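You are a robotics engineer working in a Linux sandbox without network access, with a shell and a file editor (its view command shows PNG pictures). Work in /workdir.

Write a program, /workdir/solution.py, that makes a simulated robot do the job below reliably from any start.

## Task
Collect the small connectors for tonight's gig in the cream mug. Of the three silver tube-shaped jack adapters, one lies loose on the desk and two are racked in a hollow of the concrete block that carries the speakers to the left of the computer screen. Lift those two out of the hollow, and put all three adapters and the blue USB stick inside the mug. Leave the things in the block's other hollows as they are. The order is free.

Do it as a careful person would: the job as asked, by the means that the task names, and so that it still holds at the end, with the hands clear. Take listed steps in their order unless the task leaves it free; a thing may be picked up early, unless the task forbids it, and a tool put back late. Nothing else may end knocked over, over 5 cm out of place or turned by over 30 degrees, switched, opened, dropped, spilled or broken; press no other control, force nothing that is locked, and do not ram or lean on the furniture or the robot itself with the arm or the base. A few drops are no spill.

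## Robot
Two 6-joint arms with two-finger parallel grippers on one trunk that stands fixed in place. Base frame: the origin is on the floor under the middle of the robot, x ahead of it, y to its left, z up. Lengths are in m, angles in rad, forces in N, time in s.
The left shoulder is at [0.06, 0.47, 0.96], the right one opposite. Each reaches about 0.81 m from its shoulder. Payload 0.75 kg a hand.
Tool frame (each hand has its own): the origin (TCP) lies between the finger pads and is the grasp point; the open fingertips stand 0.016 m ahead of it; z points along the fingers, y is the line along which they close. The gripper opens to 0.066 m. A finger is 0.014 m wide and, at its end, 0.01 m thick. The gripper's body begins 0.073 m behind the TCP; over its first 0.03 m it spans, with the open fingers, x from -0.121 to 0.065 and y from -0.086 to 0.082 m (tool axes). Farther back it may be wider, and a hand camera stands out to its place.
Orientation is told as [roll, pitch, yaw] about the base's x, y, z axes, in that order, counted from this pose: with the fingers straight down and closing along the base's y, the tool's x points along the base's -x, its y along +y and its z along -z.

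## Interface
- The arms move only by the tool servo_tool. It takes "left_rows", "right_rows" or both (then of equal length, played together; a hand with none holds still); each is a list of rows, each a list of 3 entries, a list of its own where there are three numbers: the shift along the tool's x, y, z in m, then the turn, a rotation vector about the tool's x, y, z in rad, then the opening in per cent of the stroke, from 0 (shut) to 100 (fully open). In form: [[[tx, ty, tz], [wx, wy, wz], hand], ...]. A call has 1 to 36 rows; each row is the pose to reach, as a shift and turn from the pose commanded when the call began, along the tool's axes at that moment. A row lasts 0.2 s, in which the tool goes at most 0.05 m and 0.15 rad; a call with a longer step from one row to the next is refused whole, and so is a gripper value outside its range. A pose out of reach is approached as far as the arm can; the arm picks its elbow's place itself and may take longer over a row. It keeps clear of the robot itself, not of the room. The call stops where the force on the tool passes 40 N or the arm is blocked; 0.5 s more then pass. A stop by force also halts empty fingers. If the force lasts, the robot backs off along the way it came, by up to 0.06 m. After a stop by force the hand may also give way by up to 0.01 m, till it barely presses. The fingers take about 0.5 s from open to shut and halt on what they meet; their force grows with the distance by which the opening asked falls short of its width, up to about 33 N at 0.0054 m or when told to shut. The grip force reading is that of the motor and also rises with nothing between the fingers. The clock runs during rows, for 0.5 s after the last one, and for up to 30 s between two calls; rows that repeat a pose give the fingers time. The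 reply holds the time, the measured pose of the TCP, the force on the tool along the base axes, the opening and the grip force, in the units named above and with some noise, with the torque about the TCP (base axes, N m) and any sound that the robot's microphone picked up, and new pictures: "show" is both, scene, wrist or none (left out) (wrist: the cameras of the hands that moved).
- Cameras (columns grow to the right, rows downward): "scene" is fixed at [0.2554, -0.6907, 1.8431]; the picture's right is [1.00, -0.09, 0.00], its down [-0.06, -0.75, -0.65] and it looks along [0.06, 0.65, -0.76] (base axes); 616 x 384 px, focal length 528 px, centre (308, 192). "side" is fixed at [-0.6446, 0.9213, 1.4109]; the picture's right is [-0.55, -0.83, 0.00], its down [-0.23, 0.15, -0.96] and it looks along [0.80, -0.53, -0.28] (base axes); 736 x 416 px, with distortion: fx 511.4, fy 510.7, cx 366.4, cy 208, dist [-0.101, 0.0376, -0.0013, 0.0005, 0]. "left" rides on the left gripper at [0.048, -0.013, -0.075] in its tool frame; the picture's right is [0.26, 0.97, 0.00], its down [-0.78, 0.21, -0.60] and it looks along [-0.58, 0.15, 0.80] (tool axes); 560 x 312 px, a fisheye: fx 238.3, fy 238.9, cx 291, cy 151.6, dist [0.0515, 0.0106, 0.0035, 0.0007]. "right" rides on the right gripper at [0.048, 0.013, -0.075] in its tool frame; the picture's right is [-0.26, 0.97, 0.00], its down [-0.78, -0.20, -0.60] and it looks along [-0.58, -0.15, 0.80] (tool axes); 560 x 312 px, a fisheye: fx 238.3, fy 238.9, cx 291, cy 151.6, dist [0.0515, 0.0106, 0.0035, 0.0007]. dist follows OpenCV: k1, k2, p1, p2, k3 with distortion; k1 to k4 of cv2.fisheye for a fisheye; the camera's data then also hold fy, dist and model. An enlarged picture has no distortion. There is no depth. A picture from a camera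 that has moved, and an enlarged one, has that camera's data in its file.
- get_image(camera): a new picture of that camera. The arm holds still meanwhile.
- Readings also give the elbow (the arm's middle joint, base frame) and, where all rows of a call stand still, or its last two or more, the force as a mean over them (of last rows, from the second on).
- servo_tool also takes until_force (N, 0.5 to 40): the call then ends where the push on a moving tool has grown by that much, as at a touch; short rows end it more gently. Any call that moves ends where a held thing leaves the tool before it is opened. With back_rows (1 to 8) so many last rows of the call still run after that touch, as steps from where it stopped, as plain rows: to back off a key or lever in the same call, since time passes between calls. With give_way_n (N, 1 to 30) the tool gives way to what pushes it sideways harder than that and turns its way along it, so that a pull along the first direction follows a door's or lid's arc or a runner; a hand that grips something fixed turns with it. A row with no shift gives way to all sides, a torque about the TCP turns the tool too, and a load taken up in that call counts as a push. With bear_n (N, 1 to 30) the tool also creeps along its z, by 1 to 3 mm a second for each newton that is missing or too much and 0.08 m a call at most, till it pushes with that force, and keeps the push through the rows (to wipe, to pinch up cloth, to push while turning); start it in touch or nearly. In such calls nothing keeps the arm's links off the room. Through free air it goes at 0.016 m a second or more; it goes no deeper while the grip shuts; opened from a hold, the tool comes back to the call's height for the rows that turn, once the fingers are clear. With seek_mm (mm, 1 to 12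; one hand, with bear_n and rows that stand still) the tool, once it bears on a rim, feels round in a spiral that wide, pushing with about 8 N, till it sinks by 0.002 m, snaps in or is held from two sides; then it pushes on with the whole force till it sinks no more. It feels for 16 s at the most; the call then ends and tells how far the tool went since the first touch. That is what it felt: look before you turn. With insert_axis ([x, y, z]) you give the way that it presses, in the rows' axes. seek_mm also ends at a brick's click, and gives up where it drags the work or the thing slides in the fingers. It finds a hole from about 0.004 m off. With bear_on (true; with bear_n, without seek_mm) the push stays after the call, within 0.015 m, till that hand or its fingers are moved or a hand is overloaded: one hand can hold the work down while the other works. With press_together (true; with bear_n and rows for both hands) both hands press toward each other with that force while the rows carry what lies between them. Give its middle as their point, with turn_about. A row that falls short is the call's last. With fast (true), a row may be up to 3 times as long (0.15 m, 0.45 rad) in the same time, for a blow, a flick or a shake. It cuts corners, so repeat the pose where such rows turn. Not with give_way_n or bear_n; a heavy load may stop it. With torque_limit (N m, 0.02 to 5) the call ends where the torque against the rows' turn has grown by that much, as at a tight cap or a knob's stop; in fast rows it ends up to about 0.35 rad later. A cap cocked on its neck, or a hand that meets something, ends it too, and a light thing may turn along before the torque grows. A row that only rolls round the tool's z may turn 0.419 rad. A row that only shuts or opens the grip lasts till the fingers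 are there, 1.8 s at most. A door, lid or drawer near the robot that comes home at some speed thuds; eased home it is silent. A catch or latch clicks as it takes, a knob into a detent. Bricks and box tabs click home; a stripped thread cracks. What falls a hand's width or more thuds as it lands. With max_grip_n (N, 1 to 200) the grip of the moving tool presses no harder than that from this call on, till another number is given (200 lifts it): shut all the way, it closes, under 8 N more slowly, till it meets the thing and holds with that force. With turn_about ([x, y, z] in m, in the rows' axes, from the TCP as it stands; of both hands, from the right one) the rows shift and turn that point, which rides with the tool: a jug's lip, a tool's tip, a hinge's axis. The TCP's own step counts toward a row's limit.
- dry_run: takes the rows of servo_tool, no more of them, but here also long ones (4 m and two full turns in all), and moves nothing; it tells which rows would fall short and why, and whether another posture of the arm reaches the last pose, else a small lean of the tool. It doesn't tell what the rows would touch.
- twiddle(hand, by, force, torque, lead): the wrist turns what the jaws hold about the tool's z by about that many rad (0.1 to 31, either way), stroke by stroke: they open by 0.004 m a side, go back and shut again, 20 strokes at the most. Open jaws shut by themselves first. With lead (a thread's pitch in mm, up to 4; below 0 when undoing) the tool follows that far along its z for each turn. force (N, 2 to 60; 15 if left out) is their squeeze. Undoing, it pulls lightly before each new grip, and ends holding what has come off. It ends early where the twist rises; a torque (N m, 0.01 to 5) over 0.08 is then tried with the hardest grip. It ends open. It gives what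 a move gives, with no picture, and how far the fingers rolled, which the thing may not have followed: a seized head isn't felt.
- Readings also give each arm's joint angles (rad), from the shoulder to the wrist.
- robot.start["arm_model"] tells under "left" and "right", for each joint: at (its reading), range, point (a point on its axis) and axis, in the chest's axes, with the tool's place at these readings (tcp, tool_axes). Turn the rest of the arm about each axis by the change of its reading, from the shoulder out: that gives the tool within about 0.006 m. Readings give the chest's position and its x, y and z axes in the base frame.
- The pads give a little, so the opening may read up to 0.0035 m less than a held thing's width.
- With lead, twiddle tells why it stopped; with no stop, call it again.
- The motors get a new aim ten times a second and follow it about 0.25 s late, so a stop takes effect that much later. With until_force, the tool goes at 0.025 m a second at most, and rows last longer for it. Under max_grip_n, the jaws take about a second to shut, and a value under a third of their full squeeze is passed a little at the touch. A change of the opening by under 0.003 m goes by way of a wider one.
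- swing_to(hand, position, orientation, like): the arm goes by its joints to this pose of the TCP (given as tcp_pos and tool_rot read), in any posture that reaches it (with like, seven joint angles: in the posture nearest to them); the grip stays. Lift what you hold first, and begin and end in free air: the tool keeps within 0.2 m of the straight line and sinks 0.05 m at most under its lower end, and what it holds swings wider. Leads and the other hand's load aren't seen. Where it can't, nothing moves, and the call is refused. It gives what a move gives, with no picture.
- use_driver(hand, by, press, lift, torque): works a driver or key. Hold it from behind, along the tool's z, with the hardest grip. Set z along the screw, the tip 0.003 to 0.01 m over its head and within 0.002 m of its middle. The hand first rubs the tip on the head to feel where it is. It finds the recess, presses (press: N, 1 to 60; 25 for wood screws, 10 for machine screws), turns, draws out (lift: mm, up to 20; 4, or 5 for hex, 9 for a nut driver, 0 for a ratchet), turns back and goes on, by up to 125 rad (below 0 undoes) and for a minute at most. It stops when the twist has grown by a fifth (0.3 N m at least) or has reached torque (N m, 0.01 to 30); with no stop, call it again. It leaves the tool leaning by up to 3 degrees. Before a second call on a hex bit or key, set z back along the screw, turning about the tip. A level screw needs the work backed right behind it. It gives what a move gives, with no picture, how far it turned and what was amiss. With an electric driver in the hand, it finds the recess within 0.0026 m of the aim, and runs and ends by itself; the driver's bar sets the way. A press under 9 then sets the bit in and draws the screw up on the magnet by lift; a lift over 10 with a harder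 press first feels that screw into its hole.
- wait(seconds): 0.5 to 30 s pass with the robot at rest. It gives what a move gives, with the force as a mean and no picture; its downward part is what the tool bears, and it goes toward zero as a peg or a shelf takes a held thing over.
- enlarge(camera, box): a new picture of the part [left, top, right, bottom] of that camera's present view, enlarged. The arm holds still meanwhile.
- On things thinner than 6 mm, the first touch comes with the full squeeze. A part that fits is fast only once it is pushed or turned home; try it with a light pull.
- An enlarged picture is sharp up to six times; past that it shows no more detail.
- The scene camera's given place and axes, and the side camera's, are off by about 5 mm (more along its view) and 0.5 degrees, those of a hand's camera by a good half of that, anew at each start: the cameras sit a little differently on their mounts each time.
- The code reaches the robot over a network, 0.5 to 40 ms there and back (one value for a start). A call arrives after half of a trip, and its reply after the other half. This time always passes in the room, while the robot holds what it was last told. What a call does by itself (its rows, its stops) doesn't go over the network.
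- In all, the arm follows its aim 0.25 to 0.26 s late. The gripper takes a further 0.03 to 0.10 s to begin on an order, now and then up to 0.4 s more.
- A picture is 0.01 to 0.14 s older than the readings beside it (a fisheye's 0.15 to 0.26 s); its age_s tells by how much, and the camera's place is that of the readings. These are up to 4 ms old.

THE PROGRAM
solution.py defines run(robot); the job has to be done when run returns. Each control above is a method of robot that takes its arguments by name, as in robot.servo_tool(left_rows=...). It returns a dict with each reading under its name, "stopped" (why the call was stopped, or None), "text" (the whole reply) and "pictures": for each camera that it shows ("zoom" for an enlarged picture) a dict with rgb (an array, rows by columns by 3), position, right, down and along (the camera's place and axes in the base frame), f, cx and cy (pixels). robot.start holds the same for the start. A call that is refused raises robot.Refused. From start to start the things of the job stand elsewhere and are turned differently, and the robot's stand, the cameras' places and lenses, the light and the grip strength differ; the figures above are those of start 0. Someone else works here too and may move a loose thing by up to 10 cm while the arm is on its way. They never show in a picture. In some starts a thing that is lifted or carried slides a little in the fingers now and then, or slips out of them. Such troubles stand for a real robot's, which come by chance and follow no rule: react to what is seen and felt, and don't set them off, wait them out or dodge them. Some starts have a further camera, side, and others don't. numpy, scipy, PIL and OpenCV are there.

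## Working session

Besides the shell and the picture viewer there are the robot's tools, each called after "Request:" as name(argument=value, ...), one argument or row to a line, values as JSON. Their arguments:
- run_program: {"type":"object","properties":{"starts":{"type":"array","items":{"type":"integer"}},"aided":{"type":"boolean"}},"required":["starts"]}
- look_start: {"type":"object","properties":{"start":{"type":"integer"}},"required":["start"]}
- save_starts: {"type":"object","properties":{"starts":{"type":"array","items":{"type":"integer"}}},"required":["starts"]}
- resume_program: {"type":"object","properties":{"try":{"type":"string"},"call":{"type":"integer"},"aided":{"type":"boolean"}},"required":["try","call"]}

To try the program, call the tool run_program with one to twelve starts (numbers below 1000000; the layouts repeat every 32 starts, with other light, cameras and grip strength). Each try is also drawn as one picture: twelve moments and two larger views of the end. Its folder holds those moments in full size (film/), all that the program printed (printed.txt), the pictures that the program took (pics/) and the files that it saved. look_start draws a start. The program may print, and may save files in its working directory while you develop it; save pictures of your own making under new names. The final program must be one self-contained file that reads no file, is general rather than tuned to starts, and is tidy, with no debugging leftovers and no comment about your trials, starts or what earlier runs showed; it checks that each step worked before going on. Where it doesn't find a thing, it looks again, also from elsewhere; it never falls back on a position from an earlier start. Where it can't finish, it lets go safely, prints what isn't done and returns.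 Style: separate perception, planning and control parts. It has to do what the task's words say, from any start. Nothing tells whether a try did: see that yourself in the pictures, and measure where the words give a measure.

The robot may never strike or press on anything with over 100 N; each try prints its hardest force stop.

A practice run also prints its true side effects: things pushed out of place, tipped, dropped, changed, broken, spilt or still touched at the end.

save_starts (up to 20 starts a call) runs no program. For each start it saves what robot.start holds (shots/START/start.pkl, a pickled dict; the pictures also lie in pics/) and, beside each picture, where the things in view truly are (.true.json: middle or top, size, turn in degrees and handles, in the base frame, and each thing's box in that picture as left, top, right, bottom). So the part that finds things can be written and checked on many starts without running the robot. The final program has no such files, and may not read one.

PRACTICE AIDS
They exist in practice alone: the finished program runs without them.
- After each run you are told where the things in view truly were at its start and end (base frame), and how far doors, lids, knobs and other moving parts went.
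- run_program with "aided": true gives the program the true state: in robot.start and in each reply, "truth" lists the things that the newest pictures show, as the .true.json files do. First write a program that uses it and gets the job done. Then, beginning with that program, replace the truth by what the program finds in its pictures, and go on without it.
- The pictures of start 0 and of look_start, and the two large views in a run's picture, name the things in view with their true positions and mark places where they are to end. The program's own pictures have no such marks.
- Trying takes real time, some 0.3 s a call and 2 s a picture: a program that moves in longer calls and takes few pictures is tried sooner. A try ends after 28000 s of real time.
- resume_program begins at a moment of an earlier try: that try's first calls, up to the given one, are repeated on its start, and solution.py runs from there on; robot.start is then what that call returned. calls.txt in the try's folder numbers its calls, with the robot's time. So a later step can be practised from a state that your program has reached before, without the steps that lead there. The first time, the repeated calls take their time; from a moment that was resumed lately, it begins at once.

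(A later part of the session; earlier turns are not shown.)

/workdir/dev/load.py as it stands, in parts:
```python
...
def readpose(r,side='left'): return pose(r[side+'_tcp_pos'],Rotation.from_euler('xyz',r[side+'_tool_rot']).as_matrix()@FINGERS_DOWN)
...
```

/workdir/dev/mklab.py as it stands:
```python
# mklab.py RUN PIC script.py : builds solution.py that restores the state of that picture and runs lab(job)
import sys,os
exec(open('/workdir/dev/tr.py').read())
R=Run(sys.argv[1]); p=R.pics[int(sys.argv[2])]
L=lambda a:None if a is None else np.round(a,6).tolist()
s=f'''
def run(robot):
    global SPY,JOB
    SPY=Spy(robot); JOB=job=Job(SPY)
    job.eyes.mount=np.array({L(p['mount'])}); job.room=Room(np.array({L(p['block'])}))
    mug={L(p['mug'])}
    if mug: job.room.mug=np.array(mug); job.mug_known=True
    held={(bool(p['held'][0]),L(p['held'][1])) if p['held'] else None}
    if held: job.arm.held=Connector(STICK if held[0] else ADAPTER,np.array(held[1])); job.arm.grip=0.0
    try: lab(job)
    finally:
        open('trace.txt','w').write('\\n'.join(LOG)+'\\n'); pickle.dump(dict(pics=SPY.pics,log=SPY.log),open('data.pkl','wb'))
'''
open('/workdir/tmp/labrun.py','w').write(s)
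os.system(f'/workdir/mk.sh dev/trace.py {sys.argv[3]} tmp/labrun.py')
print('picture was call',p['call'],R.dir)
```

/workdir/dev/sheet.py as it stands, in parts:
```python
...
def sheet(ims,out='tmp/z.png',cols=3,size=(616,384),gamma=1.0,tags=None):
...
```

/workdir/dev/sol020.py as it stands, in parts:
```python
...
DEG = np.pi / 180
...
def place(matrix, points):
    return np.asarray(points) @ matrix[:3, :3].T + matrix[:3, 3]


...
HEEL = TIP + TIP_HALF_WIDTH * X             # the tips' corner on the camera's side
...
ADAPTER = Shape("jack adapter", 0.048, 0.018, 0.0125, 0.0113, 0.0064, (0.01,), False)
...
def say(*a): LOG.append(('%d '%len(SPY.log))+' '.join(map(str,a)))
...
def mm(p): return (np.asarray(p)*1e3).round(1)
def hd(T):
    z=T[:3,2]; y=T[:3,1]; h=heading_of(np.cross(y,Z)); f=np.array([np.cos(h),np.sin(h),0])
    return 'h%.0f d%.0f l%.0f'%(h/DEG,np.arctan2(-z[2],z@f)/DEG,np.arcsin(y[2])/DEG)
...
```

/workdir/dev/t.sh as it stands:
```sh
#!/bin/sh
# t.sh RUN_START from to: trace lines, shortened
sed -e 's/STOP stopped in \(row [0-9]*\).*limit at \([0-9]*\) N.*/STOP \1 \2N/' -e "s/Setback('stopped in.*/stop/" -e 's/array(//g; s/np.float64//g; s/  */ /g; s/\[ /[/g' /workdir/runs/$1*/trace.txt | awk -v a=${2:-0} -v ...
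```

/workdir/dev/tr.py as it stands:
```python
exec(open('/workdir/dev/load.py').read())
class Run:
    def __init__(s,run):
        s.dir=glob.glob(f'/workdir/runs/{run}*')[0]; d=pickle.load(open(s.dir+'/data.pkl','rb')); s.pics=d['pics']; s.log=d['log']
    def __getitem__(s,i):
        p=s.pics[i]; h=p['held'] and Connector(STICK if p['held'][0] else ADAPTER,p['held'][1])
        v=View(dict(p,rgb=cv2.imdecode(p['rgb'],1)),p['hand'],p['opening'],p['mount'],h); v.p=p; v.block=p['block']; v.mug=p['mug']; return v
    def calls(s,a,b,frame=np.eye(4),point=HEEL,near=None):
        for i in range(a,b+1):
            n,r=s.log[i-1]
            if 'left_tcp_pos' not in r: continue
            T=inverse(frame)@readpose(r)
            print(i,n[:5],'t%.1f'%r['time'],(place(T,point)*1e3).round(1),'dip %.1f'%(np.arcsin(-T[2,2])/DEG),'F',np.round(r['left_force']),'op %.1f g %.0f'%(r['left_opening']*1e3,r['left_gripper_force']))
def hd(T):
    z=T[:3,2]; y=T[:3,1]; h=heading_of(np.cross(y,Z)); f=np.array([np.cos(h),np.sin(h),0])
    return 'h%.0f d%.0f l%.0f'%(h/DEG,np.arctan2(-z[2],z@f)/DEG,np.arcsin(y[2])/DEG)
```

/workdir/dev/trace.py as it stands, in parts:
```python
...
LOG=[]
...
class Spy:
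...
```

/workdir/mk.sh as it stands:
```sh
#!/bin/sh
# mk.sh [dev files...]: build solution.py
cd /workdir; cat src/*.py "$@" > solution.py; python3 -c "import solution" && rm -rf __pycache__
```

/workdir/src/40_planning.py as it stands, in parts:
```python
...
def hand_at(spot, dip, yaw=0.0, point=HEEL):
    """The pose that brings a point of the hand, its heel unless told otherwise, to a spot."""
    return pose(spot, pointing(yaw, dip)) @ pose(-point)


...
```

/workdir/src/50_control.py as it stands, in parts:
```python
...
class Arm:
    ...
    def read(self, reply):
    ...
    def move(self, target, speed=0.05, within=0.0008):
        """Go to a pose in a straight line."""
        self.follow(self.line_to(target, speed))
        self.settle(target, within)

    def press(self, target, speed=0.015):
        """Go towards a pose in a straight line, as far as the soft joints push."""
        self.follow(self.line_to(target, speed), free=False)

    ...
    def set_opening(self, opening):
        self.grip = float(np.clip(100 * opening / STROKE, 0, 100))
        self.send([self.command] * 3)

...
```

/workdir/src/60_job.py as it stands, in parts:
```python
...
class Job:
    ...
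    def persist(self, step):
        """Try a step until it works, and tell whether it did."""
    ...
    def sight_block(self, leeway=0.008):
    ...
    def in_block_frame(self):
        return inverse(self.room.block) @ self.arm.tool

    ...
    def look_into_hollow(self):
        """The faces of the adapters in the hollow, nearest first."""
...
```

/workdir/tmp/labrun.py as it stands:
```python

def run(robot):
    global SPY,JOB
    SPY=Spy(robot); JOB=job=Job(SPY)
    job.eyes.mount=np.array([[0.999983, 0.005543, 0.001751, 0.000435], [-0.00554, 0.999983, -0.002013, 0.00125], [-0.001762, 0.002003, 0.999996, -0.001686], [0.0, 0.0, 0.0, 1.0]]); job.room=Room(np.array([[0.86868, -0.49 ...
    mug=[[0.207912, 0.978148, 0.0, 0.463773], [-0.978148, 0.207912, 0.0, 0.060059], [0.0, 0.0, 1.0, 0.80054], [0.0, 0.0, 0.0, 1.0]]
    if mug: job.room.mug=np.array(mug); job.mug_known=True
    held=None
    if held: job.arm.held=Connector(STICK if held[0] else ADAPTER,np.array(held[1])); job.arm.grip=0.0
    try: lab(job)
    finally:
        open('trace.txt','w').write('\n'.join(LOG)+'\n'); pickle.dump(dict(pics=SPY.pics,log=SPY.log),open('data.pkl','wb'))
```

View /workdir/tmp/z.png

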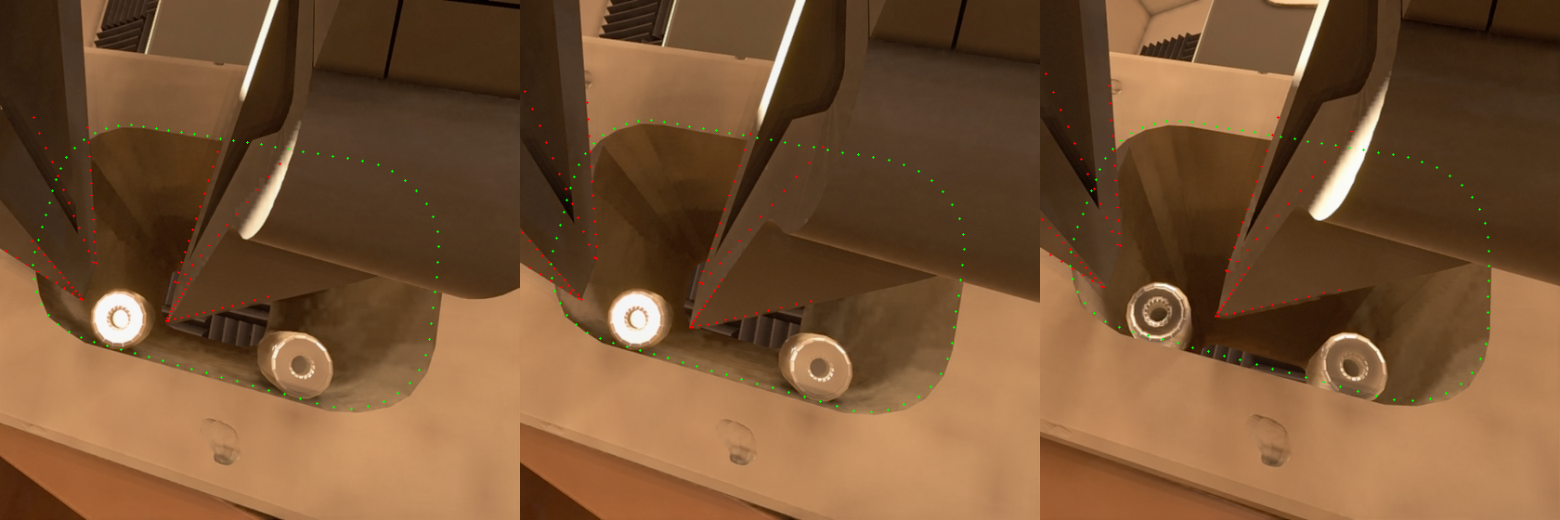

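```bash
cd /workdir; ls -d runs/01[2-9]*; for r in 013 014 015; do echo == $r; cut -c1-150 runs/$r*/printed.txt | tail -32; done
```

```text
runs/012_start40
runs/013_start33
runs/014_start33
runs/015_start33
runs/016_start33
runs/017_start33
runs/018_start33
runs/019_start32
== 013
interrupted stopped in row 4 (left hand): the force on the tool passed its limit at 40 N (the readings are from after the stop); the commanded pose is
over heel [-22.5 -16.6  32.6] dip 21.3 m 0.36 open 0.0 F [ 9.6 -8.5  3.5] [[6.7, -19.8, 6.0, 2.0, 90.0], [2.8, 18.8, 6.0, 4.0, 90.0]]
  stop: 35 stopped in row 5 (left hand): the force on the tool passed its limit at 40 N (the readings are from after the stop); the commanded pose is 
interrupted stopped in row 5 (left hand): the force on the tool passed its limit at 40 N (the readings are from after the stop); the commanded pose is
pressed heel [-26.4 -17.9  32.7] dip 21.5 m 0.36 open 0.0 F [11.2 -8.3  2.9] [[6.7, -19.8, 6.0, 2.0, 90.0], [2.8, 18.8, 6.0, 4.0, 90.0]]
  stop: 37 stopped in row 6 (left hand): the force on the tool passed its limit at 40 N (the readings are from after the stop); the commanded pose is 
interrupted stopped in row 6 (left hand): the force on the tool passed its limit at 40 N (the readings are from after the stop); the commanded pose is
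pushed in heel [-28.6 -18.5  33.6] dip 21.8 m 0.28 open 0.0 F [10.2 -8.6  3.8] [[6.7, -19.8, 6.0, 2.0, 90.0], [2.8, 18.8, 6.0, 4.0, 90.0]]
  stop: 39 stopped in row 5 (left hand): the force on the tool passed its limit at 40 N (the readings are from after the stop); the commanded pose is 
interrupted stopped in row 5 (left hand): the force on the tool passed its limit at 40 N (the readings are from after the stop); the commanded pose is
dragged out heel [-31.  -20.1  34. ] dip 22.3 m 0.28 open 0.0 F [10.8 -8.4  3.7] [[6.7, -19.8, 6.0, 2.0, 90.0], [2.8, 18.8, 6.0, 4.0, 90.0]]
  stop: 41 stopped in row 4 (left hand): the force on the tool passed its limit at 40 N (the readings are from after the stop); the commanded pose is 
interrupted stopped in row 4 (left hand): the force on the tool passed its limit at 40 N (the readings are from after the stop); the commanded pose is
off heel [-22.    6.3  41.1] dip 19.3 m 0.37 open 0.0004 F [ -9.8 -15.6   7.3] [[6.7, -19.8, 6.0, 2.0, 90.0], [2.8, 18.8, 6.0, 4.0, 90.0]]
  stop: 50 stopped in row 4 (left hand): the force on the tool passed its limit at 40 N (the readings are from after the stop); the commanded pose is 
interrupted stopped in row 4 (left hand): the force on the tool passed its limit at 40 N (the readings are from after the stop); the commanded pose is
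  stop: 52 stopped in row 5 (left hand): the force on the tool passed its limit at 44 N (the readings are from after the stop); the commanded pose is 
interrupted stopped in row 5 (left hand): the force on the tool passed its limit at 44 N (the readings are from after the stop); the commanded pose is
front heel [-24.2  -0.9  28.6] dip 17.0 m 0.33 open 0.0212 F [ 14.2 -10.9   0.7] [[6.7, -19.8, 6.0, 2.0, 90.0], [2.8, 18.8, 6.0, 4.0, 90.0]]
  stop: 56 stopped in row 5 (left hand): the force on the tool passed its limit at 40 N (the readings are from after the stop); the commanded pose is 
interrupted stopped in row 5 (left hand): the force on the tool passed its limit at 40 N (the readings are from after the stop); the commanded pose is
  stop: 58 stopped in row 3 (left hand): the force on the tool passed its limit at 46 N (the readings are from after the stop); the commanded pose is 
interrupted stopped in row 3 (left hand): the force on the tool passed its limit at 46 N (the readings are from after the stop); the commanded pose is
round heel [ 6.3 -0.8  4.8] dip 16.2 m 0.27 open 0.02 F [ 17.2 -13.3   2.4] [[7.6, -20.3, 6.0, 2.0, 90.0], [3.2, 19.7, 6.0, 4.0, 90.0]]
shut heel [12.7 21.7  2.5] dip 16.9 m 0.2 open 0.0 F [13.7 -9.3  0.8] [[7.6, -20.3, 6.0, 2.0, 90.0], [3.6, 17.4, 6.0, 1.0, 94.0]]
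grip 21.0
  stop: 65 stopped in row 6 (left hand): the force on the tool passed its limit at 40 N (the readings are from after the stop); the commanded pose is 
interrupted stopped in row 6 (left hand): the force on the tool passed its limit at 40 N (the readings are from after the stop); the commanded pose is
lifted heel [29.9  0.5  2.5] dip 16.6 m 0.21 open 0.0 F [12.6 -8.2  0.3] [[8.7, -28.5, 6.0, 10.0, 90.0], [10.7, 17.6, 6.0, 14.0, 91.0]]
  stop: 68 stopped in row 4 (left hand): the force on the tool passed its limit at 40 N (the readings are from after the stop); the commanded pose is 
interrupted stopped in row 4 (left hand): the force on the tool passed its limit at 40 N (the readings are from after the stop); the commanded pose is
out heel [25.5  7.8  0.7] dip 15.8 m 0.22 open 0.0 F [-17.8  11.2  -3.1] [[8.7, -28.5, 6.0, 10.0, 90.0], [12.1, 20.0, 6.0, 18.0, 90.0]]
== 014
grip 26.7
74 lifted heel [ 14.2 -16.7   7.9] dip 15.1 m 0.87 op 11.6 F [ 8. -5. -1.] [72 18 6 y0 t90] [31 -17 9 y1 t91]
81 out heel [-29.9 -10.   15.6] dip 5.2 m 0.95 op 11.6 F [ 6. -5. -2.] [72 18 6 y0 t90] [-14 -10 20 y2 t81]
MARK 85
87 pivot heel [-30.5  -7.   34. ] dip 0.3 m 0.88 op 11.6 F [ 18. -15.  -5.] [72 18 6 y0 t90] [-14 -8 39 y2 t76]
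  stop: 88 stopped in row 6 (left hand): the held thing left the tool; the commanded pose is now the measured one
Traceback (most recent call last):
  File "solution.py", line 726, in run
    try: main(x,L)
         ~~~~^^^^^
  File "solution.py", line 738, in main
    x.go([-.03,-.01,z],0,free=False,speed=.01); x.see('pivot')
    ~~~~^^^^^^^^^^^^^^^^^^^^^^^^^^^^^^^^^^^^^^
  File "solution.py", line 692, in go
    s.L.travel(T) if travel else s.L.move(T,**k)
                                 ~~~~~~~~^^^^^^^
  File "solution.py", line 578, in move
    self.follow([self.solve(step) for step in straight_line(self.tool, target, speed * ROW_TIME)], free, **options)
    ~~~~~~~~~~~^^^^^^^^^^^^^^^^^^^^^^^^^^^^^^^^^^^^^^^^^^^^^^^^^^^^^^^^^^^^^^^^^^^^^^^^^^^^^^^^^^^^^^^^^^^^^^^^^^^^
  File "solution.py", line 547, in follow
    self.send(in_rows(commands), **options)
    ~~~~~~~~~^^^^^^^^^^^^^^^^^^^^^^^^^^^^^^
  File "solution.py", line 677, in spy
    try: send(c,**k)
         ~~~~^^^^^^^
  File "solution.py", line 527, in send
    raise Interrupted(reply["stopped"] or "out of reach")
<run_path>.Interrupted: stopped in row 6 (left hand): the held thing left the tool; the commanded pose is now the measured one
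== 015
2 start heel [-29.9  -9.6  14.3] dip 5.5 m 0.94 op 12.0 F [ 1. -2.  4.] [71 18 6 y0 t90] [-14 -9 15 y1 t81]
21 placed heel [ 0.4 -4.   5.5] dip 13.7 m 0.92 op 12.0 F [-1. -1. -1.] [71 18 6 y0 t90] [17 -4 8 y1 t89]
23 released heel [ 0.3 -3.9  5.8] dip 13.8 m 0.87 op 19.5 F [-2.  2. -1.] [71 18 6 y0 t90] [18 -4 6 y1 t90]
30 off heel [-25.1  -5.4   4. ] dip 14.0 m 0.88 op 19.5 F [ 4. -3. -1.] [71 18 6 y0 t90] [18 -4 6 y1 t90]
[-0.0059 -0.0048  0.006   1.     90.    ]
45 front heel [-25.7  -4.1  -1.8] dip -18.3 m 0.85 op 19.5 F [ 2. -1. -2.] [71 18 6 y0 t90] [18 -4 6 y1 t90]
56 round heel [ 3.  -5.1  0.8] dip -18.0 m 0.7 op 19.5 F [ 2.  0. -3.] [71 18 6 y0 t90] [18 -4 6 y1 t90]
59 shut heel [ 3.  -5.1  1.1] dip -18.0 m 0.72 op 11.9 F [-1.  1.  0.] [71 18 6 y0 t90] [18 -4 6 y2 t90]
69 out heel [-32.6   1.6  23.6] dip -0.1 m 0.93 op 11.8 F [ 6. -4. -1.] [71 18 6 y0 t90] [-16 1 24 y-1 t108]
MARK 71
```

```bash
cd /workdir; cat > tmp/lab.py <<'E'
def lab(job):
    a=job.arm
    job.sight_block()
    def rep(tag):
        T=job.in_block_frame(); say(tag,mm(place(T,HEEL)),hd(T),'F',np.round(SPY.rd['left_force']),'op %.1f'%(a.opening*1e3))
    def probe(p,d,dip,yaw=0,n=14):
        p=np.array(p)/1e3; d=np.array(d,float); H=lambda q:job.room.block@hand_at(q,dip*DEG,yaw*DEG)
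        try:
            a.move(H(p),within=.002); job.sight_block(); a.move(H(p),within=.002); got=[]
            for k in range(1,n+1):
                a.press(H(p+d*.002*k)); s=(place(job.in_block_frame(),HEEL)-p)@d; got.append(round(s*1e3,1))
                if .002*k-s>.0045: break
            rep('probe %s dir %s %s:'%(mm(p),d,got[-5:])); job.sight_block(); rep('   seen')
            a.move(H(p),within=.004)
        except Setback as e: rep('stop '+str(e)[:20]); a.move(H(p),within=.004)
    a.set_opening(0)
    a.move(job.room.block@hand_at((-.02,0,.015),11*DEG),within=.002); job.sight_block()
    for x in (5,20,35): probe((x,18-x/5,12),(0,1,0),11)
    probe((5,-18,12),(0,-1,0),11)
    for y in (0,20,26): probe((8,y,9),(0,0,-1),11)
    probe((8,0,9),(0,0,-1),24)
    probe((8,0,22),(0,0,1),11)
    probe((30,0,8),(0,0,1),11)
    a.move(job.room.block@hand_at((-.02,0,.015),11*DEG),within=.002)
    for dip,yaw in ((0,0),(24,0),(0,20)): probe((-14,-54,18),(1,0,0),dip,yaw)
E
python3 dev/mklab.py 021_start65 59 tmp/lab.py
```

```text
picture was call 182 /workdir/runs/021_start65
```

Request:
resume_program(
  try="021_start65",
  call=183,
  aided=true,
)

```text
start 65: the program crashed; ended at 476 s after 153 calls; force stops 5, the hardest at 46 N; side effects: none; picture: runs/023_start65/film.png
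truly, at the start (base frame, m): jack adapter middle [0.692, 0.283, 1.0], turned -58.0 degrees; mug middle [0.464, 0.033, 0.847], turned -85.0 degrees; jack adapter middle [0.714, 0.25, 1.0], turned -60.0 degrees; jack adapter middle [0.524, 0.13, 0.806], turned -90.0 degrees; usb stick middle [0.596, 0.07, 0.804], turned -90.0 degrees; piano c 2 key middle [0.442, -0.048, 0.73], turned to -0.0 degrees (shut 0.0, open 3.0); piano d 2 key middle [0.443, -0.072, 0.731], turned to -0.0 degrees (shut 0.0, open 3.0); piano e 2 key middle [0.442, -0.096, 0.73], turned to -0.0 degrees (shut 0.0, open 3.0); piano f 2 key middle [0.441, -0.119, 0.73], turned to -0.0 degrees (shut 0.0, open 3.0); floor lamp switch middle [0.635, 0.93, 0.991], turned to 24.0 degrees (shut 0.0, open 24.0); piano g 2 key middle [0.442, -0.142, 0.73], turned to -0.0 degrees (shut 0.0, open 3.0); piano a 2 key middle [0.442, -0.167, 0.73], turned to -0.0 degrees (shut 0.0, open 3.0); piano b 2 key middle [0.441, -0.19, 0.73], turned to -0.0 degrees (shut 0.0, open 3.0); ctrl key middle [0.49, -0.289, 0.807], slid to -0.0 (shut 0.0, open 0.002); piano c 3 key middle [0.442, -0.213, 0.73], turned to -0.0 degrees (shut 0.0, open 3.0); piano d 3 key middle [0.443, -0.237, 0.731], turned to -0.0 degrees (shut 0.0, open 3.0)
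truly, at the end (base frame, m): jack adapter middle [0.689, 0.292, 1.0], turned -63.0 degrees; mug middle [0.453, 0.026, 0.847], turned -93.0 degrees; jack adapter middle [0.715, 0.25, 1.0], turned -60.0 degrees; jack adapter middle [0.524, 0.13, 0.806], turned -90.0 degrees; usb stick middle [0.596, 0.07, 0.804], turned -90.0 degrees; pocket tuner middle [0.761, 0.176, 1.013], turned -59.0 degrees; concrete block middle [0.843, 0.219, 1.018], turned -62.0 degrees; recorder record button middle [0.622, 0.242, 0.875], slid to -0.0 (shut 0.0, open 0.002); recorder play button middle [0.618, 0.26, 0.875], slid to -0.0 (shut 0.0, open 0.002); wooden wedge middle [0.801, 0.069, 1.006], turned -130.0 degrees; recorder check button middle [0.614, 0.278, 0.875], slid to -0.0 (shut 0.0, open 0.002); recorder new button middle [0.61, 0.296, 0.875], slid to -0.0 (shut 0.0, open 0.002); recorder power button middle [0.606, 0.314, 0.875], slid to -0.0 (shut 0.0, open 0.002); portable recorder middle [0.638, 0.283, 0.848], turned -78.0 degrees; active speaker middle [0.888, 0.22, 1.184], turned -68.0 degrees; router output 1 button middle [0.884, 0.105, 0.815], slid to -0.0 (shut 0.0, open 0.002)
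truly, parts that move: piano c 2 key turns from 0 (shut) to 3 (open) degrees: -0 at the start, -0 to -0 on the way, -0 at the end; piano d 2 key turns from 0 (shut) to 3 (open) degrees: -0 at the start, -0 to -0 on the way, -0 at the end; piano e 2 key turns from 0 (shut) to 3 (open) degrees: -0 at the start, -0 to -0 on the way, -0 at the end; piano f 2 key turns from 0 (shut) to 3 (open) degrees: -0 at the start, -0 to -0 on the way, -0 at the end; floor lamp switch turns from 0 (shut) to 24 (open) degrees: 24 at the start, 24 to 24 on the way, 24 at the end; piano g 2 key turns from 0 (shut) to 3 (open) degrees: -0 at the start, -0 to -0 on the way, -0 at the end; piano a 2 key turns from 0 (shut) to 3 (open) degrees: -0 at the start, -0 to -0 on the way, -0 at the end; piano b 2 key turns from 0 (shut) to 3 (open) degrees: -0 at the start, -0 to -0 on the way, -0 at the end
Traceback (most recent call last):
  File "solution.py", line 1687, in probe
    a.move(H(p),within=.002); job.sight_block(); a.move(H(p),within=.002); got=[]
                                                 ~~~~~~^^^^^^^^^^^^^^^^^^
  File "solution.py", line 1160, in move
    self.follow(self.line_to(target, speed))
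                ~~~~~~~~~~~~^^^^^^^^^^^^^^^
  File "solution.py", line 1168, in line_to
    path = np.array([self.solve(step) for step in straight_line(self.tool, target, speed * ROW_TIME)])
                     ~~~~~~~~~~^^^^^^
  File "solution.py", line 1149, in solve
    raise Setback("a pose is out of reach")
<run_path>.Setback: a pose is out of reach

During handling of the above exception, another exception occurred:

Traceback (most recent call last):
  File "solution.py", line 1713, in run
    try: lab(job)
         ~~~^^^^^
  File "solution.py", line 1703, in lab
    for dip,yaw in ((0,0),(24,0),(0,20)): probe((-14,-54,18),(1,0,0),dip,yaw)
                                          ~~~~~^^^^^^^^^^^^^^^^^^^^^^^^^^^^^^
  File "solution.py", line 1693, in probe
    except Setback as e: rep('stop '+str(e)[:20]); a.move(H(p),within=.004)
                                                   ~~~~~~^^^^^^^^^^^^^^^^^^
  File "solution.py", line 1160, in move
    self.follow(self.line_to(target, speed))
                ~~~~~~~~~~~~^^^^^^^^^^^^^^^
  File "solution.py", line 1168, in line_to
    path = np.array([self.solve(step) for step in straight_line(self.tool, target, speed * ROW_TIME)])
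                     ~~~~~~~~~~^^^^^^
  File "solution.py", line 1149, in solve
    raise Setback("a pose is out of reach")
<run_path>.Setback: a pose is out of reach
```

```bash
cd /workdir; dev/t.sh 023 0 9999 200
```

```text
18 probe [5. 17. 12.] dir [0. 1. 0.] [(12.2), (14.2), (14.7), (15.0), (15.0)]: [4.8 32. 11.1] h-1 d11 l0 F [33. -18. -6.] op 0.0
19 seen [5.1 31.8 9.8] h-1 d10 l0 F [33. -18. -6.] op 0.0
35 probe [20. 14. 12.] dir [0. 1. 0.] [(15.6), (16.7), (17.6), (17.7), (18.0)]: [17.9 32. 10.5] h-1 d11 l-0 F [32. -15. -6.] op 0.0
36 seen [18.4 31.4 9.1] h-1 d10 l-0 F [32. -15. -6.] op 0.0
46 probe [35. 11. 12.] dir [0. 1. 0.] [(4.3), (6.4), (6.8), (6.6), (6.4)]: [32.1 17.4 12.1] h-1 d11 l0 F [26. -16. -3.] op 0.0
47 seen [32.3 17.4 11.6] h-1 d11 l0 F [26. -16. -3.] op 0.0
60 STOP row 5 40N
61 stop stopped in row 5 (le [6.6 -30.1 11.4] h1 d11 l0 F [-9. 8. -3.] op 0.0
73 probe [8. 0. 9.] dir [0. 0. -1.] [(10.4), (10.5), (10.5), (10.6), (10.6)]: [9.2 -0.4 -1.6] h-0 d10 l0 F [-0. -1. 8.] op 0.0
74 seen [9.1 -1.2 -1.4] h-0 d10 l0 F [-0. -1. 8.] op 0.0
82 probe [8. 20. 9.] dir [0. 0. -1.] [(-0.1), (0.1), (-0.0)]: [8. 18.5 9. ] h-1 d10 l0 F [-14. 8. 4.] op 0.0
83 seen [8.2 18.7 9. ] h-1 d10 l0 F [-14. 8. 4.] op 0.0
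90 probe [8. 26. 9.] dir [0. 0. -1.] [(0.1), (0.1), (0.3)]: [8.5 25.6 8.7] h-0 d10 l0 F [-3. 1. 9.] op 0.0
91 seen [7.6 26.1 9. ] h0 d10 l0 F [-3. 1. 9.] op 0.0
104 probe [8. 0. 9.] dir [0. 0. -1.] [(9.4), (9.5), (9.8), (9.8), (9.5)]: [9.7 0.9 -0.5] h0 d23 l0 F [7. -6. 9.] op 0.0
105 seen [9.8 -0.5 -0.7] h0 d23 l0 F [7. -6. 9.] op 0.0
116 probe [8. 0. 22.] dir [0. 0. 1.] [(6.7), (8.1), (8.1), (7.9), (8.0)]: [7.6 -0.6 30. ] h-0 d12 l-0 F [12. -8. -10.] op 0.0
117 seen [8. 0.2 30.5] h-0 d12 l0 F [12. -8. -10.] op 0.0
132 probe [30. 0. 8.] dir [0. 0. 1.] [(12.3), (13.7), (17.3), (17.2), (17.2)]: [29.5 0.4 25.2] h0 d12 l0 F [-7. 6. -12.] op 0.0
133 seen [29.3 2.1 25.1] h-0 d12 l0 F [-7. 6. -12.] op 0.0
147 probe [-14. -54. 18.] dir [1. 0. 0.] [(10.8), (12.7), (12.6), (12.8), (13.0)]: [-1. -57.6 18.1] h-0 d-0 l0 F [-1. -8. 5.] op 1.2
148 seen [-1.2 -57.5 18. ] h-0 d-1 l0 F [-1. -8. 5.] op 1.2
153 stop a pose is out of rea [-15.5 -56.1 17.1] h-2 d24 l-1 F [9. -8. 1.] op 0.0
```

```bash
cd /workdir; cat > tmp/lab.py <<'E'
def run(robot):
    global SPY,JOB
    SPY=Spy(robot); JOB=job=Job(SPY)
    try:
        for s in (job.park_other_arm,job.calibrate,job.locate_block,job.locate_mug): job.persist(s)
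        while job.wanted[ADAPTER]>1:
            job.persist(job.fetch_racked)
            if not job.arm.held: break
            job.persist(job.deliver)
        job.look_into_hollow(); lab(job)
    finally:
        open('trace.txt','w').write('\n'.join(LOG)+'\n'); pickle.dump(dict(pics=SPY.pics,log=SPY.log),open('data.pkl','wb'))
def lab(job):
    a=job.arm
    def rep(tag):
        T=job.in_block_frame(); say('PR',tag,'tcp',mm(T[:3,3]),hd(T),'F',np.round(SPY.rd['left_force']))
    def probe(p,d,dip=0,yaw=0,n=14):
        p=np.array(p)/1e3; d=np.array(d,float); H=lambda q:job.room.block@hand_at(q,dip*DEG,yaw*DEG,.016*Z)
        try:
            a.move(H(p),within=.002); job.sight_block(); a.move(H(p),within=.002); got=[]
            for k in range(1,n+1):
                a.press(H(p+d*.002*k)); s=(place(job.in_block_frame(),.016*Z)-p)@d; got.append(float(round(s*1e3,1)))
                if .002*k-s>.0045: break
            job.sight_block(); T=job.in_block_frame(); say('PR',mm(p),d,got[-3:],'tip',mm(place(T,.016*Z)),hd(T),'F',np.round(SPY.rd['left_force']))
        except Setback as e: rep('stop '+str(e)[:20])
        with contextlib.suppress(Setback): a.move(H(p),within=.004)
    a.set_opening(0)
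    a.move(job.room.block@hand_at((-.02,0,.015),0*DEG),within=.002); job.sight_block()
    for y in (0,22,28): probe((10,y,16),(0,0,-1))
    probe((10,22,9),(0,1,0))
    probe((10,0,36),(0,0,1))
    for x in (10,24,30,36,44): probe((x,20 if x<25 else 10,22),(0,1,0))
    for x in (26,36,44,52): probe((x,0,25),(0,0,1)); probe((x,0,22),(0,0,-1))
    probe((50,0,22),(1,0,0),n=20)
    a.move(job.room.block@hand_at((-.02,0,.015),0*DEG),within=.002)
E
./mk.sh dev/trace.py tmp/lab.py
```

```text
(no output)
```

Request:
run_program(
  starts=[68],
  aided=true,
)

```text
start 68: the program ran to its end; ended at 542 s after 376 calls; force stops 1, the hardest at 45 N; side effects: none; picture: runs/024_start68/film.png
truly, at the start (base frame, m): jack adapter middle [0.642, 0.283, 1.0], turned -58.0 degrees; mug middle [0.446, 0.039, 0.847], turned 91.0 degrees; jack adapter middle [0.664, 0.25, 1.0], turned -60.0 degrees; jack adapter middle [0.474, 0.13, 0.806], turned -90.0 degrees; usb stick middle [0.546, 0.07, 0.804], turned -90.0 degrees; floor lamp switch middle [0.585, 0.93, 0.991], turned to 24.0 degrees (shut 0.0, open 24.0); piano e 2 key middle [0.392, -0.096, 0.73], turned to -0.0 degrees (shut 0.0, open 3.0); piano f 2 key middle [0.391, -0.119, 0.73], turned to -0.0 degrees (shut 0.0, open 3.0); piano d 2 key middle [0.393, -0.072, 0.731], turned to -0.0 degrees (shut 0.0, open 3.0); piano c 2 key middle [0.392, -0.048, 0.73], turned to -0.0 degrees (shut 0.0, open 3.0); piano g 2 key middle [0.392, -0.142, 0.73], turned to -0.0 degrees (shut 0.0, open 3.0); ctrl key middle [0.44, -0.289, 0.807], slid to -0.0 (shut 0.0, open 0.002); piano a 2 key middle [0.392, -0.167, 0.73], turned to -0.0 degrees (shut 0.0, open 3.0); piano b 2 key middle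 [0.391, -0.19, 0.73], turned to -0.0 degrees (shut 0.0, open 3.0); interface link button middle [0.575, -0.129, 0.836], slid to -0.0 (shut 0.0, open 0.002); shift key middle [0.458, -0.299, 0.809], slid to -0.0 (shut 0.0, open 0.002)
truly, at the end (base frame, m): jack adapter middle [0.44, 0.023, 0.813], turned 14.0 degrees; mug middle [0.446, 0.039, 0.847], turned 91.0 degrees; jack adapter middle [0.452, 0.017, 0.813], turned -166.0 degrees; jack adapter middle [0.474, 0.13, 0.806], turned -90.0 degrees; usb stick middle [0.546, 0.07, 0.804], turned -90.0 degrees; pocket tuner middle [0.711, 0.176, 1.013], turned -59.0 degrees; recorder record button middle [0.572, 0.242, 0.875], slid to -0.0 (shut 0.0, open 0.002); recorder play button middle [0.568, 0.26, 0.875], slid to -0.0 (shut 0.0, open 0.002); recorder check button middle [0.564, 0.278, 0.875], slid to -0.0 (shut 0.0, open 0.002); recorder new button middle [0.56, 0.296, 0.875], slid to -0.0 (shut 0.0, open 0.002); recorder power button middle [0.556, 0.314, 0.875], slid to -0.0 (shut 0.0, open 0.002); portable recorder middle [0.588, 0.283, 0.848], turned -78.0 degrees; concrete block middle [0.793, 0.219, 1.018], turned -62.0 degrees; wooden wedge middle [0.751, 0.069, 1.006], turned -130.0 degrees; active speaker middle [0.838, 0.22, 1.184], turned -68.0 degrees; headphone splitter middle [0.95, 0.195, 0.864], turned -90.0 degrees
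truly, parts that move: floor lamp switch turns from 0 (shut) to 24 (open) degrees: 24 at the start, 24 to 24 on the way, 24 at the end; piano e 2 key turns from 0 (shut) to 3 (open) degrees: -0 at the start, -0 to -0 on the way, -0 at the end; piano f 2 key turns from 0 (shut) to 3 (open) degrees: -0 at the start, -0 to -0 on the way, -0 at the end; piano d 2 key turns from 0 (shut) to 3 (open) degrees: -0 at the start, -0 to -0 on the way, -0 at the end; piano c 2 key turns from 0 (shut) to 3 (open) degrees: -0 at the start, -0 to -0 on the way, -0 at the end; piano g 2 key turns from 0 (shut) to 3 (open) degrees: -0 at the start, -0 to -0 on the way, -0 at the end; ctrl key slides from 0 (shut) to 2 (open) mm: -0 at the start, -0 to -0 on the way, -0 at the end; piano a 2 key turns from 0 (shut) to 3 (open) degrees: -0 at the start, -0 to -0 on the way, -0 at the end
A jack adapter is in the mug.
A jack adapter is in the mug.
```

```bash
cd /workdir; dev/t.sh 024 0 9999 200 | grep "PR\|STOP\|faces"
```

```text
31 find_barrel_faces p12 0.67[3.5 19.6 6.7] 0.66[6.6 -19.5 6.6] 0.29[133.7 -2.2 5.7] j[642 283 1000] y-58 t90 m[446 39 847] y91 t0 j[664 250 1000] y-60 t90 j[474 130 806] y-90 t90 u[546 70 804] y-90 t
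72 find_barrel_faces p24 0.66[6.5 -19.6 6.5] 0.30[133.7 -0.8 6.3] 0.29[135.2 -15.3 5.6] j[448 16 831] y13 t180 m[446 39 847] y91 t0 j[664 250 1000] y-60 t90 j[474 130 806] y-90 t90 u[546 70 804] y-90 
120 find_barrel_faces p35 0.25[91. -1.2 6.2] 0.24[116.6 -14.5 5.2] 0.23[137. 12. 6.3] j[440 23 813] y14 t90 m[446 39 847] y91 t0 j[452 17 813] y-166 t90 j[474 130 806] y-90 t90 u[546 70 804] y-90 t90 
140 PR [10. 0. 16.] [0. 0. -1.] [8.2, 8.1, 8.1] tip [10.1 1.3 7.6] h0 d-1 l-0 F [-13. 10. 4.]
154 PR [10. 22. 16.] [0. 0. -1.] [7.7, 7.8, 7.7] tip [9.7 21. 8.1] h-0 d-1 l0 F [-7. 5. 8.]
166 PR [10. 28. 16.] [0. 0. -1.] [8.0, 8.0, 7.9] tip [10.7 28.1 8.1] h0 d-1 l-0 F [3. -2. 8.]
179 PR [10. 22. 9.] [0. 1. 0.] [9.9, 9.8, 9.9] tip [9.2 31.7 8.6] h-1 d-1 l0 F [25. -19. -8.]
189 PR [10. 0. 36.] [0. 0. 1.] [5.6, 5.5, 5.5] tip [9.8 1.2 41.7] h0 d1 l0 F [-0. -2. -9.]
204 PR [10. 20. 22.] [0. 1. 0.] [12.0, 12.0, 12.1] tip [9. 31.4 23.5] h-1 d-1 l0 F [32. -19. -7.]
218 PR [24. 20. 22.] [0. 1. 0.] [11.6, 11.6, 11.7] tip [23.6 31.5 25.1] h-1 d-0 l0 F [21. -11. -5.]
237 STOP row 6 45N
238 PR stop stopped in row 6 (le tcp [13.3 30.4 19.1] h-2 d-0 l0 F [2. -2. -1.]
255 PR [36. 10. 22.] [0. 1. 0.] [14.6, 14.9, 15.0] tip [33.4 25.3 19.8] h-1 d-0 l0 F [28. -19. -6.]
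267 PR [44. 10. 22.] [0. 1. 0.] [6.9, 7.0, 7.1] tip [42.4 17.4 20.1] h-0 d-0 l0 F [26. -18. -6.]
284 PR [26. 0. 25.] [0. 0. 1.] [16.1, 16.1, 16.0] tip [27. 0.8 41.5] h-0 d1 l0 F [3. 1. -12.]
300 PR [26. 0. 22.] [0. 0. -1.] [14.3, 14.1, 14.1] tip [28.1 0.6 7.9] h0 d-0 l-1 F [-1. 2. 4.]
315 PR [36. 0. 25.] [0. 0. 1.] [15.1, 15.2, 15.5] tip [34.1 0.2 40.4] h-0 d1 l0 F [-1. 0. -10.]
330 PR [36. 0. 22.] [0. 0. -1.] [13.1, 12.9, 12.7] tip [36.3 0.4 9.1] h-0 d-1 l0 F [-2. 4. 7.]
341 PR [44. 0. 25.] [0. 0. 1.] [6.3, 6.4, 6.2] tip [42.9 0. 30.4] h-0 d1 l0 F [-6. 1. -12.]
355 PR [44. 0. 22.] [0. 0. -1.] [6.3, 6.1, 6.1] tip [45.3 -1.3 16.4] h-0 d-1 l1 F [3. -0. 8.]
368 PR [52. 0. 25.] [0. 0. 1.] [5.1, 5.0, 4.5] tip [52.8 0.1 30.2] h0 d1 l0 F [-11. 6. -10.]
371 PR stop the block's hollows tcp [36.8 -0.2 20.9] h0 d-0 l-0 F [10. -7. -2.]
374 PR stop the block's hollows tcp [34.6 0.2 21.5] h-0 d0 l0 F [-2. 1. -1.]
```

```bash
cd /workdir
dev/t.sh 021_start66 140 400 170 | grep -v "find_mug\|^[0-9]* search\|fetch_loose"
```

```text
140 grip p45 op 11.8 held [11.8 0. 6. 0.3 -114.2 0.5] j[414 60 813] y128 t90 m[426 73 847] y24 t0 j[665 297 1000] y-68 t91 j[474 180 806] y-90 t90 u[546 120 804] y-90 t90
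140 deliver
143 plan_release p45 h41 d80 l0 mid [3.7 3.3 56.5] 1.1s
149 sight_rim p47 mug [410.4 68.2 802.6] held mid [3.5 3.7 129.4] j[414 60 813] y128 t90 m[426 73 847] y24 t0 j[414 71 934] y-51 t147 j[474 180 806] y-90 t90 u[546 120 80
156 fetch_racked
156 look_into_hollow
168 find_barrel_faces p54 0.23[125.9 -15.7 6.1] 0.22[135.6 7. 6.3] 0.22[126.8 -0.8 6.2] j[416 56 813] y129 t90 m[426 73 847] y24 t0 j[414 77 813] y93 t90 j[474 180 806] y
172 find_connectors p55 0.71[472.3 187.3 809.9] h0 0.31[479.8 95.8 809.9] h10 0.22[404.8 53.8 809.9] h-140 2.4s
173 find_connectors p56 0.67[475.3 186.3 809.9] h0 1.1s
173 plan_desk_grasp p56 h-0 d95 l-6 tip [9.7 -0.4 -3.6] op 30 gap 17 0.1s
175 find_connectors p57 0.84[473.2 185.6 809.9] h0 0.9s
178 find_connectors p58 0.78[472.9 183.9 809.9] h-4 0.6s
180 find_connectors p59 0.70[471.8 182.1 809.9] h0 0.6s
194 touch_down p59 800.5 F [5. -1. 16.]
195 find_connectors p60 0.69[472.5 181.5 806.1] h-4 0.6s
197 grip p60 op 10.3 held [14. -0.5 11.8 0.4 174.9 -8.8] j[416 56 813] y129 t90 m[426 73 847] y24 t0 j[414 77 813] y93 t90 j[475 185 808] y-88 t92 u[546 120 804] y-90 t90
197 deliver
198 plan_release p60 h-4 d100 l0 mid [4.1 -0.8 67.6] 0.6s
203 sight_rim p62 mug [409.5 68.9 800.6] held mid [3.9 -0.4 113.5] j[416 56 813] y129 t90 m[426 73 847] y24 t0 j[414 77 813] y93 t90 j[415 67 915] y-97 t98 u[546 120 804]
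216 find_connectors p63 0.28[400.3 68.8 809.9] h120 3.0s
219 find_connectors p64 0.77[545.8 125.8 808.7] h0 2.2s
220 find_connectors p65 0.77[544.8 124.8 808.7] h0 1.5s
220 plan_desk_grasp p65 h180 d90 l6 tip [12. -0.3 -2.6] op 36 gap 14 0.6s
222 find_connectors p66 0.52[549.7 125.5 808.7] h4 0.8s
225 find_connectors p67 0.48[545.9 122.4 808.7] h0 0.7s
228 find_connectors p68 0.40[546.9 122. 808.7] h-8 0.9s
242 touch_down p68 800.2 F [-22. 17. 7.]
243 find_connectors p69 0.26[545.3 120.4 804.7] h-4 0.7s
245 STOP row 5 40N
246 EXC in search stop
249 find_connectors p70 0.76[545.8 125.8 808.7] h0 2.8s
250 find_connectors p71 0.77[543.8 125.8 808.7] h0 1.5s
250 plan_desk_grasp p71 h180 d90 l6 tip [12. -0.3 -2.6] op 36 gap 12 1.3s
252 find_connectors p72 0.55[548.7 125.8 808.7] h0 1.1s
252 plan_desk_grasp p72 h-165 d90 l6 tip [12.1 -0.2 -2.4] op 40 gap 17 2.2s
254 find_connectors p73 0.57[545.2 125.1 808.7] h0 1.0s
258 find_connectors p74 0.64[547.6 122.7 808.7] h0 0.7s
260 find_connectors p75 0.70[547.3 120.9 808.7] h-4 0.7s
275 touch_down p75 800.0 F [1. -2. 14.]
276 find_connectors p76 0.43[546.7 122.2 804.5] h-8 0.8s
283 touch_down p76 800.3 F [-19. 13. 7.]
284 find_connectors p77 0.40[546.1 120.2 804.8] h-4 0.8s
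295 touch_down p77 800.3 F [6. -2. 13.]
296 find_connectors p78 0.42[546.1 120.2 804.8] h0 0.8s
301 find_connectors p79 0.77[545.8 125.8 808.7] h0 2.9s
302 find_connectors p80 0.77[544.8 124.8 808.7] h0 1.4s
302 plan_desk_grasp p80 h180 d90 l6 tip [12. -0.3 -2.6] op 36 gap 13 1.0s
304 find_connectors p81 0.53[549. 124.8 808.7] h4 1.1s
307 find_connectors p82 0.47[546.5 122.4 808.7] h0 0.8s
309 find_connectors p83 0.36[549. 123.4 808.7] h-4 0.8s
323 touch_down p83 800.0 F [3. -1. 14.]
324 find_connectors p84 0.27[545.9 119.6 804.5] h0 0.9s
326 STOP row 5 40N
327 EXC in search stop
327 fetch_racked
328 STOP row 9 40N
329 EXC in search stop
332 find_connectors p85 0.29[403.3 68.8 809.9] h120 0.21[478.3 97.3 809.9] h10 3.0s
335 find_connectors p86 0.77[545.8 125.8 808.7] h0 3.0s
336 find_connectors p87 0.78[544.8 125.8 808.7] h0 1.5s
336 plan_desk_grasp p87 h180 d90 l6 tip [12. -0.3 -2.6] op 36 gap 13 1.0s
338 find_connectors p88 0.55[546.9 124.4 808.7] h0 1.1s
343 find_connectors p89 0.39[549.3 124.8 808.7] h0 0.8s
346 find_connectors p90 0.43[546.9 123. 808.7] h-8 0.8s
360 touch_down p90 800.0 F [3. -3. 10.]
361 find_connectors p91 0.27[548.1 120.9 804.5] h0 0.8s
363 STOP row 5 40N
364 EXC in search stop
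368 find_connectors p92 0.76[545.8 125.8 808.7] h0 2.9s
369 find_connectors p93 0.77[544.8 124.8 808.7] h0 1.5s
369 plan_desk_grasp p93 h180 d90 l6 tip [12. -0.3 -2.6] op 36 gap 13 1.0s
371 find_connectors p94 0.54[548.3 124.8 808.7] h4 0.9s
374 find_connectors p95 0.46[545.9 122.4 808.7] h0 0.8s
376 find_connectors p96 0.37[549. 122.7 808.7] h-4 0.7s
388 touch_down p96 800.0 F [12. -7. 14.]
389 find_connectors p97 0.26[545.9 119.6 804.5] h0 0.8s
391 STOP row 5 40N
392 EXC in search stop
393 STOP row 5 40N
394 EXC in search stop
394 fetch_racked
398 find_connectors p98 0.30[401.8 68.8 809.9] h120 3.0s
```

```bash
cd /workdir; cat > tmp/a.py <<'E'
exec(open('/workdir/dev/tr.py').read())
rows=[]
for name in ('020','021_start65','021_start66','021_start68'):
    R=Run(name); prev=None
    for i,(n,r) in enumerate(R.log):
        if 'left_force' not in r: continue
        q=r['left_joint angles']
        if r['stopped'] and 'force' in r['stopped']: print(name,i+1,'STOP elbow',prev[3],'->',q[3],'tcp',r['left_tcp_pos'],hd(readpose(r)),r['left_force'])
        rows.append((q[3],np.linalg.norm(r['left_force']))); prev=q
rows=np.array(rows)
for lo in np.arange(.5,1.6,.1):
    f=rows[(rows[:,0]>lo)&(rows[:,0]<=lo+.1),1]
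    if len(f): print('%.1f'%lo,len(f),np.percentile(f,[50,90,100]).round())
E
python3 tmp/a.py
```

```text
020 42 STOP elbow 1.487 -> 1.45 tcp [0.5601, 0.2584, 1.0164] h34 d23 l1 [2.6, -2.8, 0.4]
020 73 STOP elbow 1.52 -> 1.487 tcp [0.5601, 0.2566, 1.0172] h32 d23 l1 [5.9, -4.1, 2.5]
021_start65 37 STOP elbow 1.049 -> 0.986 tcp [0.6578, 0.2593, 1.0184] h35 d24 l-4 [8.9, -10.2, 4.6]
021_start65 59 STOP elbow 1.0 -> 0.927 tcp [0.6597, 0.2577, 1.0146] h37 d23 l-4 [12.3, -10.6, 1.4]
021_start65 122 STOP elbow 1.079 -> 1.014 tcp [0.6775, 0.2235, 1.0187] h22 d20 l-4 [1.6, -5.7, 5.0]
021_start66 43 STOP elbow 1.473 -> 1.433 tcp [0.6093, 0.3094, 1.0185] h33 d23 l0 [10.0, -7.3, 2.5]
021_start66 65 STOP elbow 1.506 -> 1.473 tcp [0.608, 0.3097, 1.0196] h31 d23 l0 [3.9, -7.3, 5.5]
021_start66 245 STOP elbow 0.583 -> 0.606 tcp [0.5257, 0.1373, 0.9476] h-177 d89 l5 [-7.3, 5.3, -1.3]
021_start66 326 STOP elbow 0.555 -> 0.56 tcp [0.5289, 0.136, 0.9475] h-175 d89 l5 [0.8, -0.3, 0.6]
021_start66 328 STOP elbow 0.529 -> 0.583 tcp [0.5202, 0.1318, 0.9586] h-149 d88 l4 [-10.5, 6.9, -3.9]
021_start66 363 STOP elbow 0.574 -> 0.6 tcp [0.5229, 0.133, 0.9513] h-177 d89 l6 [-23.1, 15.0, -8.6]
021_start66 391 STOP elbow 0.543 -> 0.567 tcp [0.5286, 0.1357, 0.9478] h-176 d90 l5 [-3.6, 1.4, -0.8]
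021_start66 393 STOP elbow 0.574 -> 0.6 tcp [0.5256, 0.1347, 0.9455] h-168 d89 l5 [8.9, -6.3, 3.0]
021_start66 429 STOP elbow 0.548 -> 0.586 tcp [0.5284, 0.1366, 0.9511] h-174 d90 l6 [-21.4, 13.6, -8.2]
0.5 17 [22. 29. 31.]
0.6 46 [18. 30. 36.]
0.7 94 [14. 27. 37.]
0.8 298 [13. 25. 35.]
0.9 113 [10. 19. 32.]
1.0 54 [ 7. 13. 19.]
1.1 78 [ 9. 16. 23.]
1.2 18 [ 5.  8. 13.]
1.3 56 [ 7. 15. 20.]
1.4 79 [ 4. 10. 17.]
1.5 99 [ 4.  9. 14.]
```

```bash
cd /workdir; cat > tmp/a.py <<'E'
exec(open('/workdir/dev/tr.py').read())
ims=[];tags=[]
for n,idx in (('021_start66',(66,68,69,76)),('021_start65',(75,76,83,66))):
    R=Run(n)
    for i in idx:
        v=R[i]; im=v.rgb.astype(np.uint8).copy(); c,_=cv2.findContours(v.finger_mask,cv2.RETR_LIST,cv2.CHAIN_APPROX_NONE); cv2.drawContours(im,c,-1,(0,255,0),1)
        ims.append(im); tags.append(n[-2:]+' p%d'%i)
sheet(ims,cols=4,size=(400,400) if ims[0].shape[0]==ims[0].shape[1] else (480,268),tags=tags); print(ims[0].shape)
E
python3 tmp/a.py
```

```text
(312, 560, 3)
```

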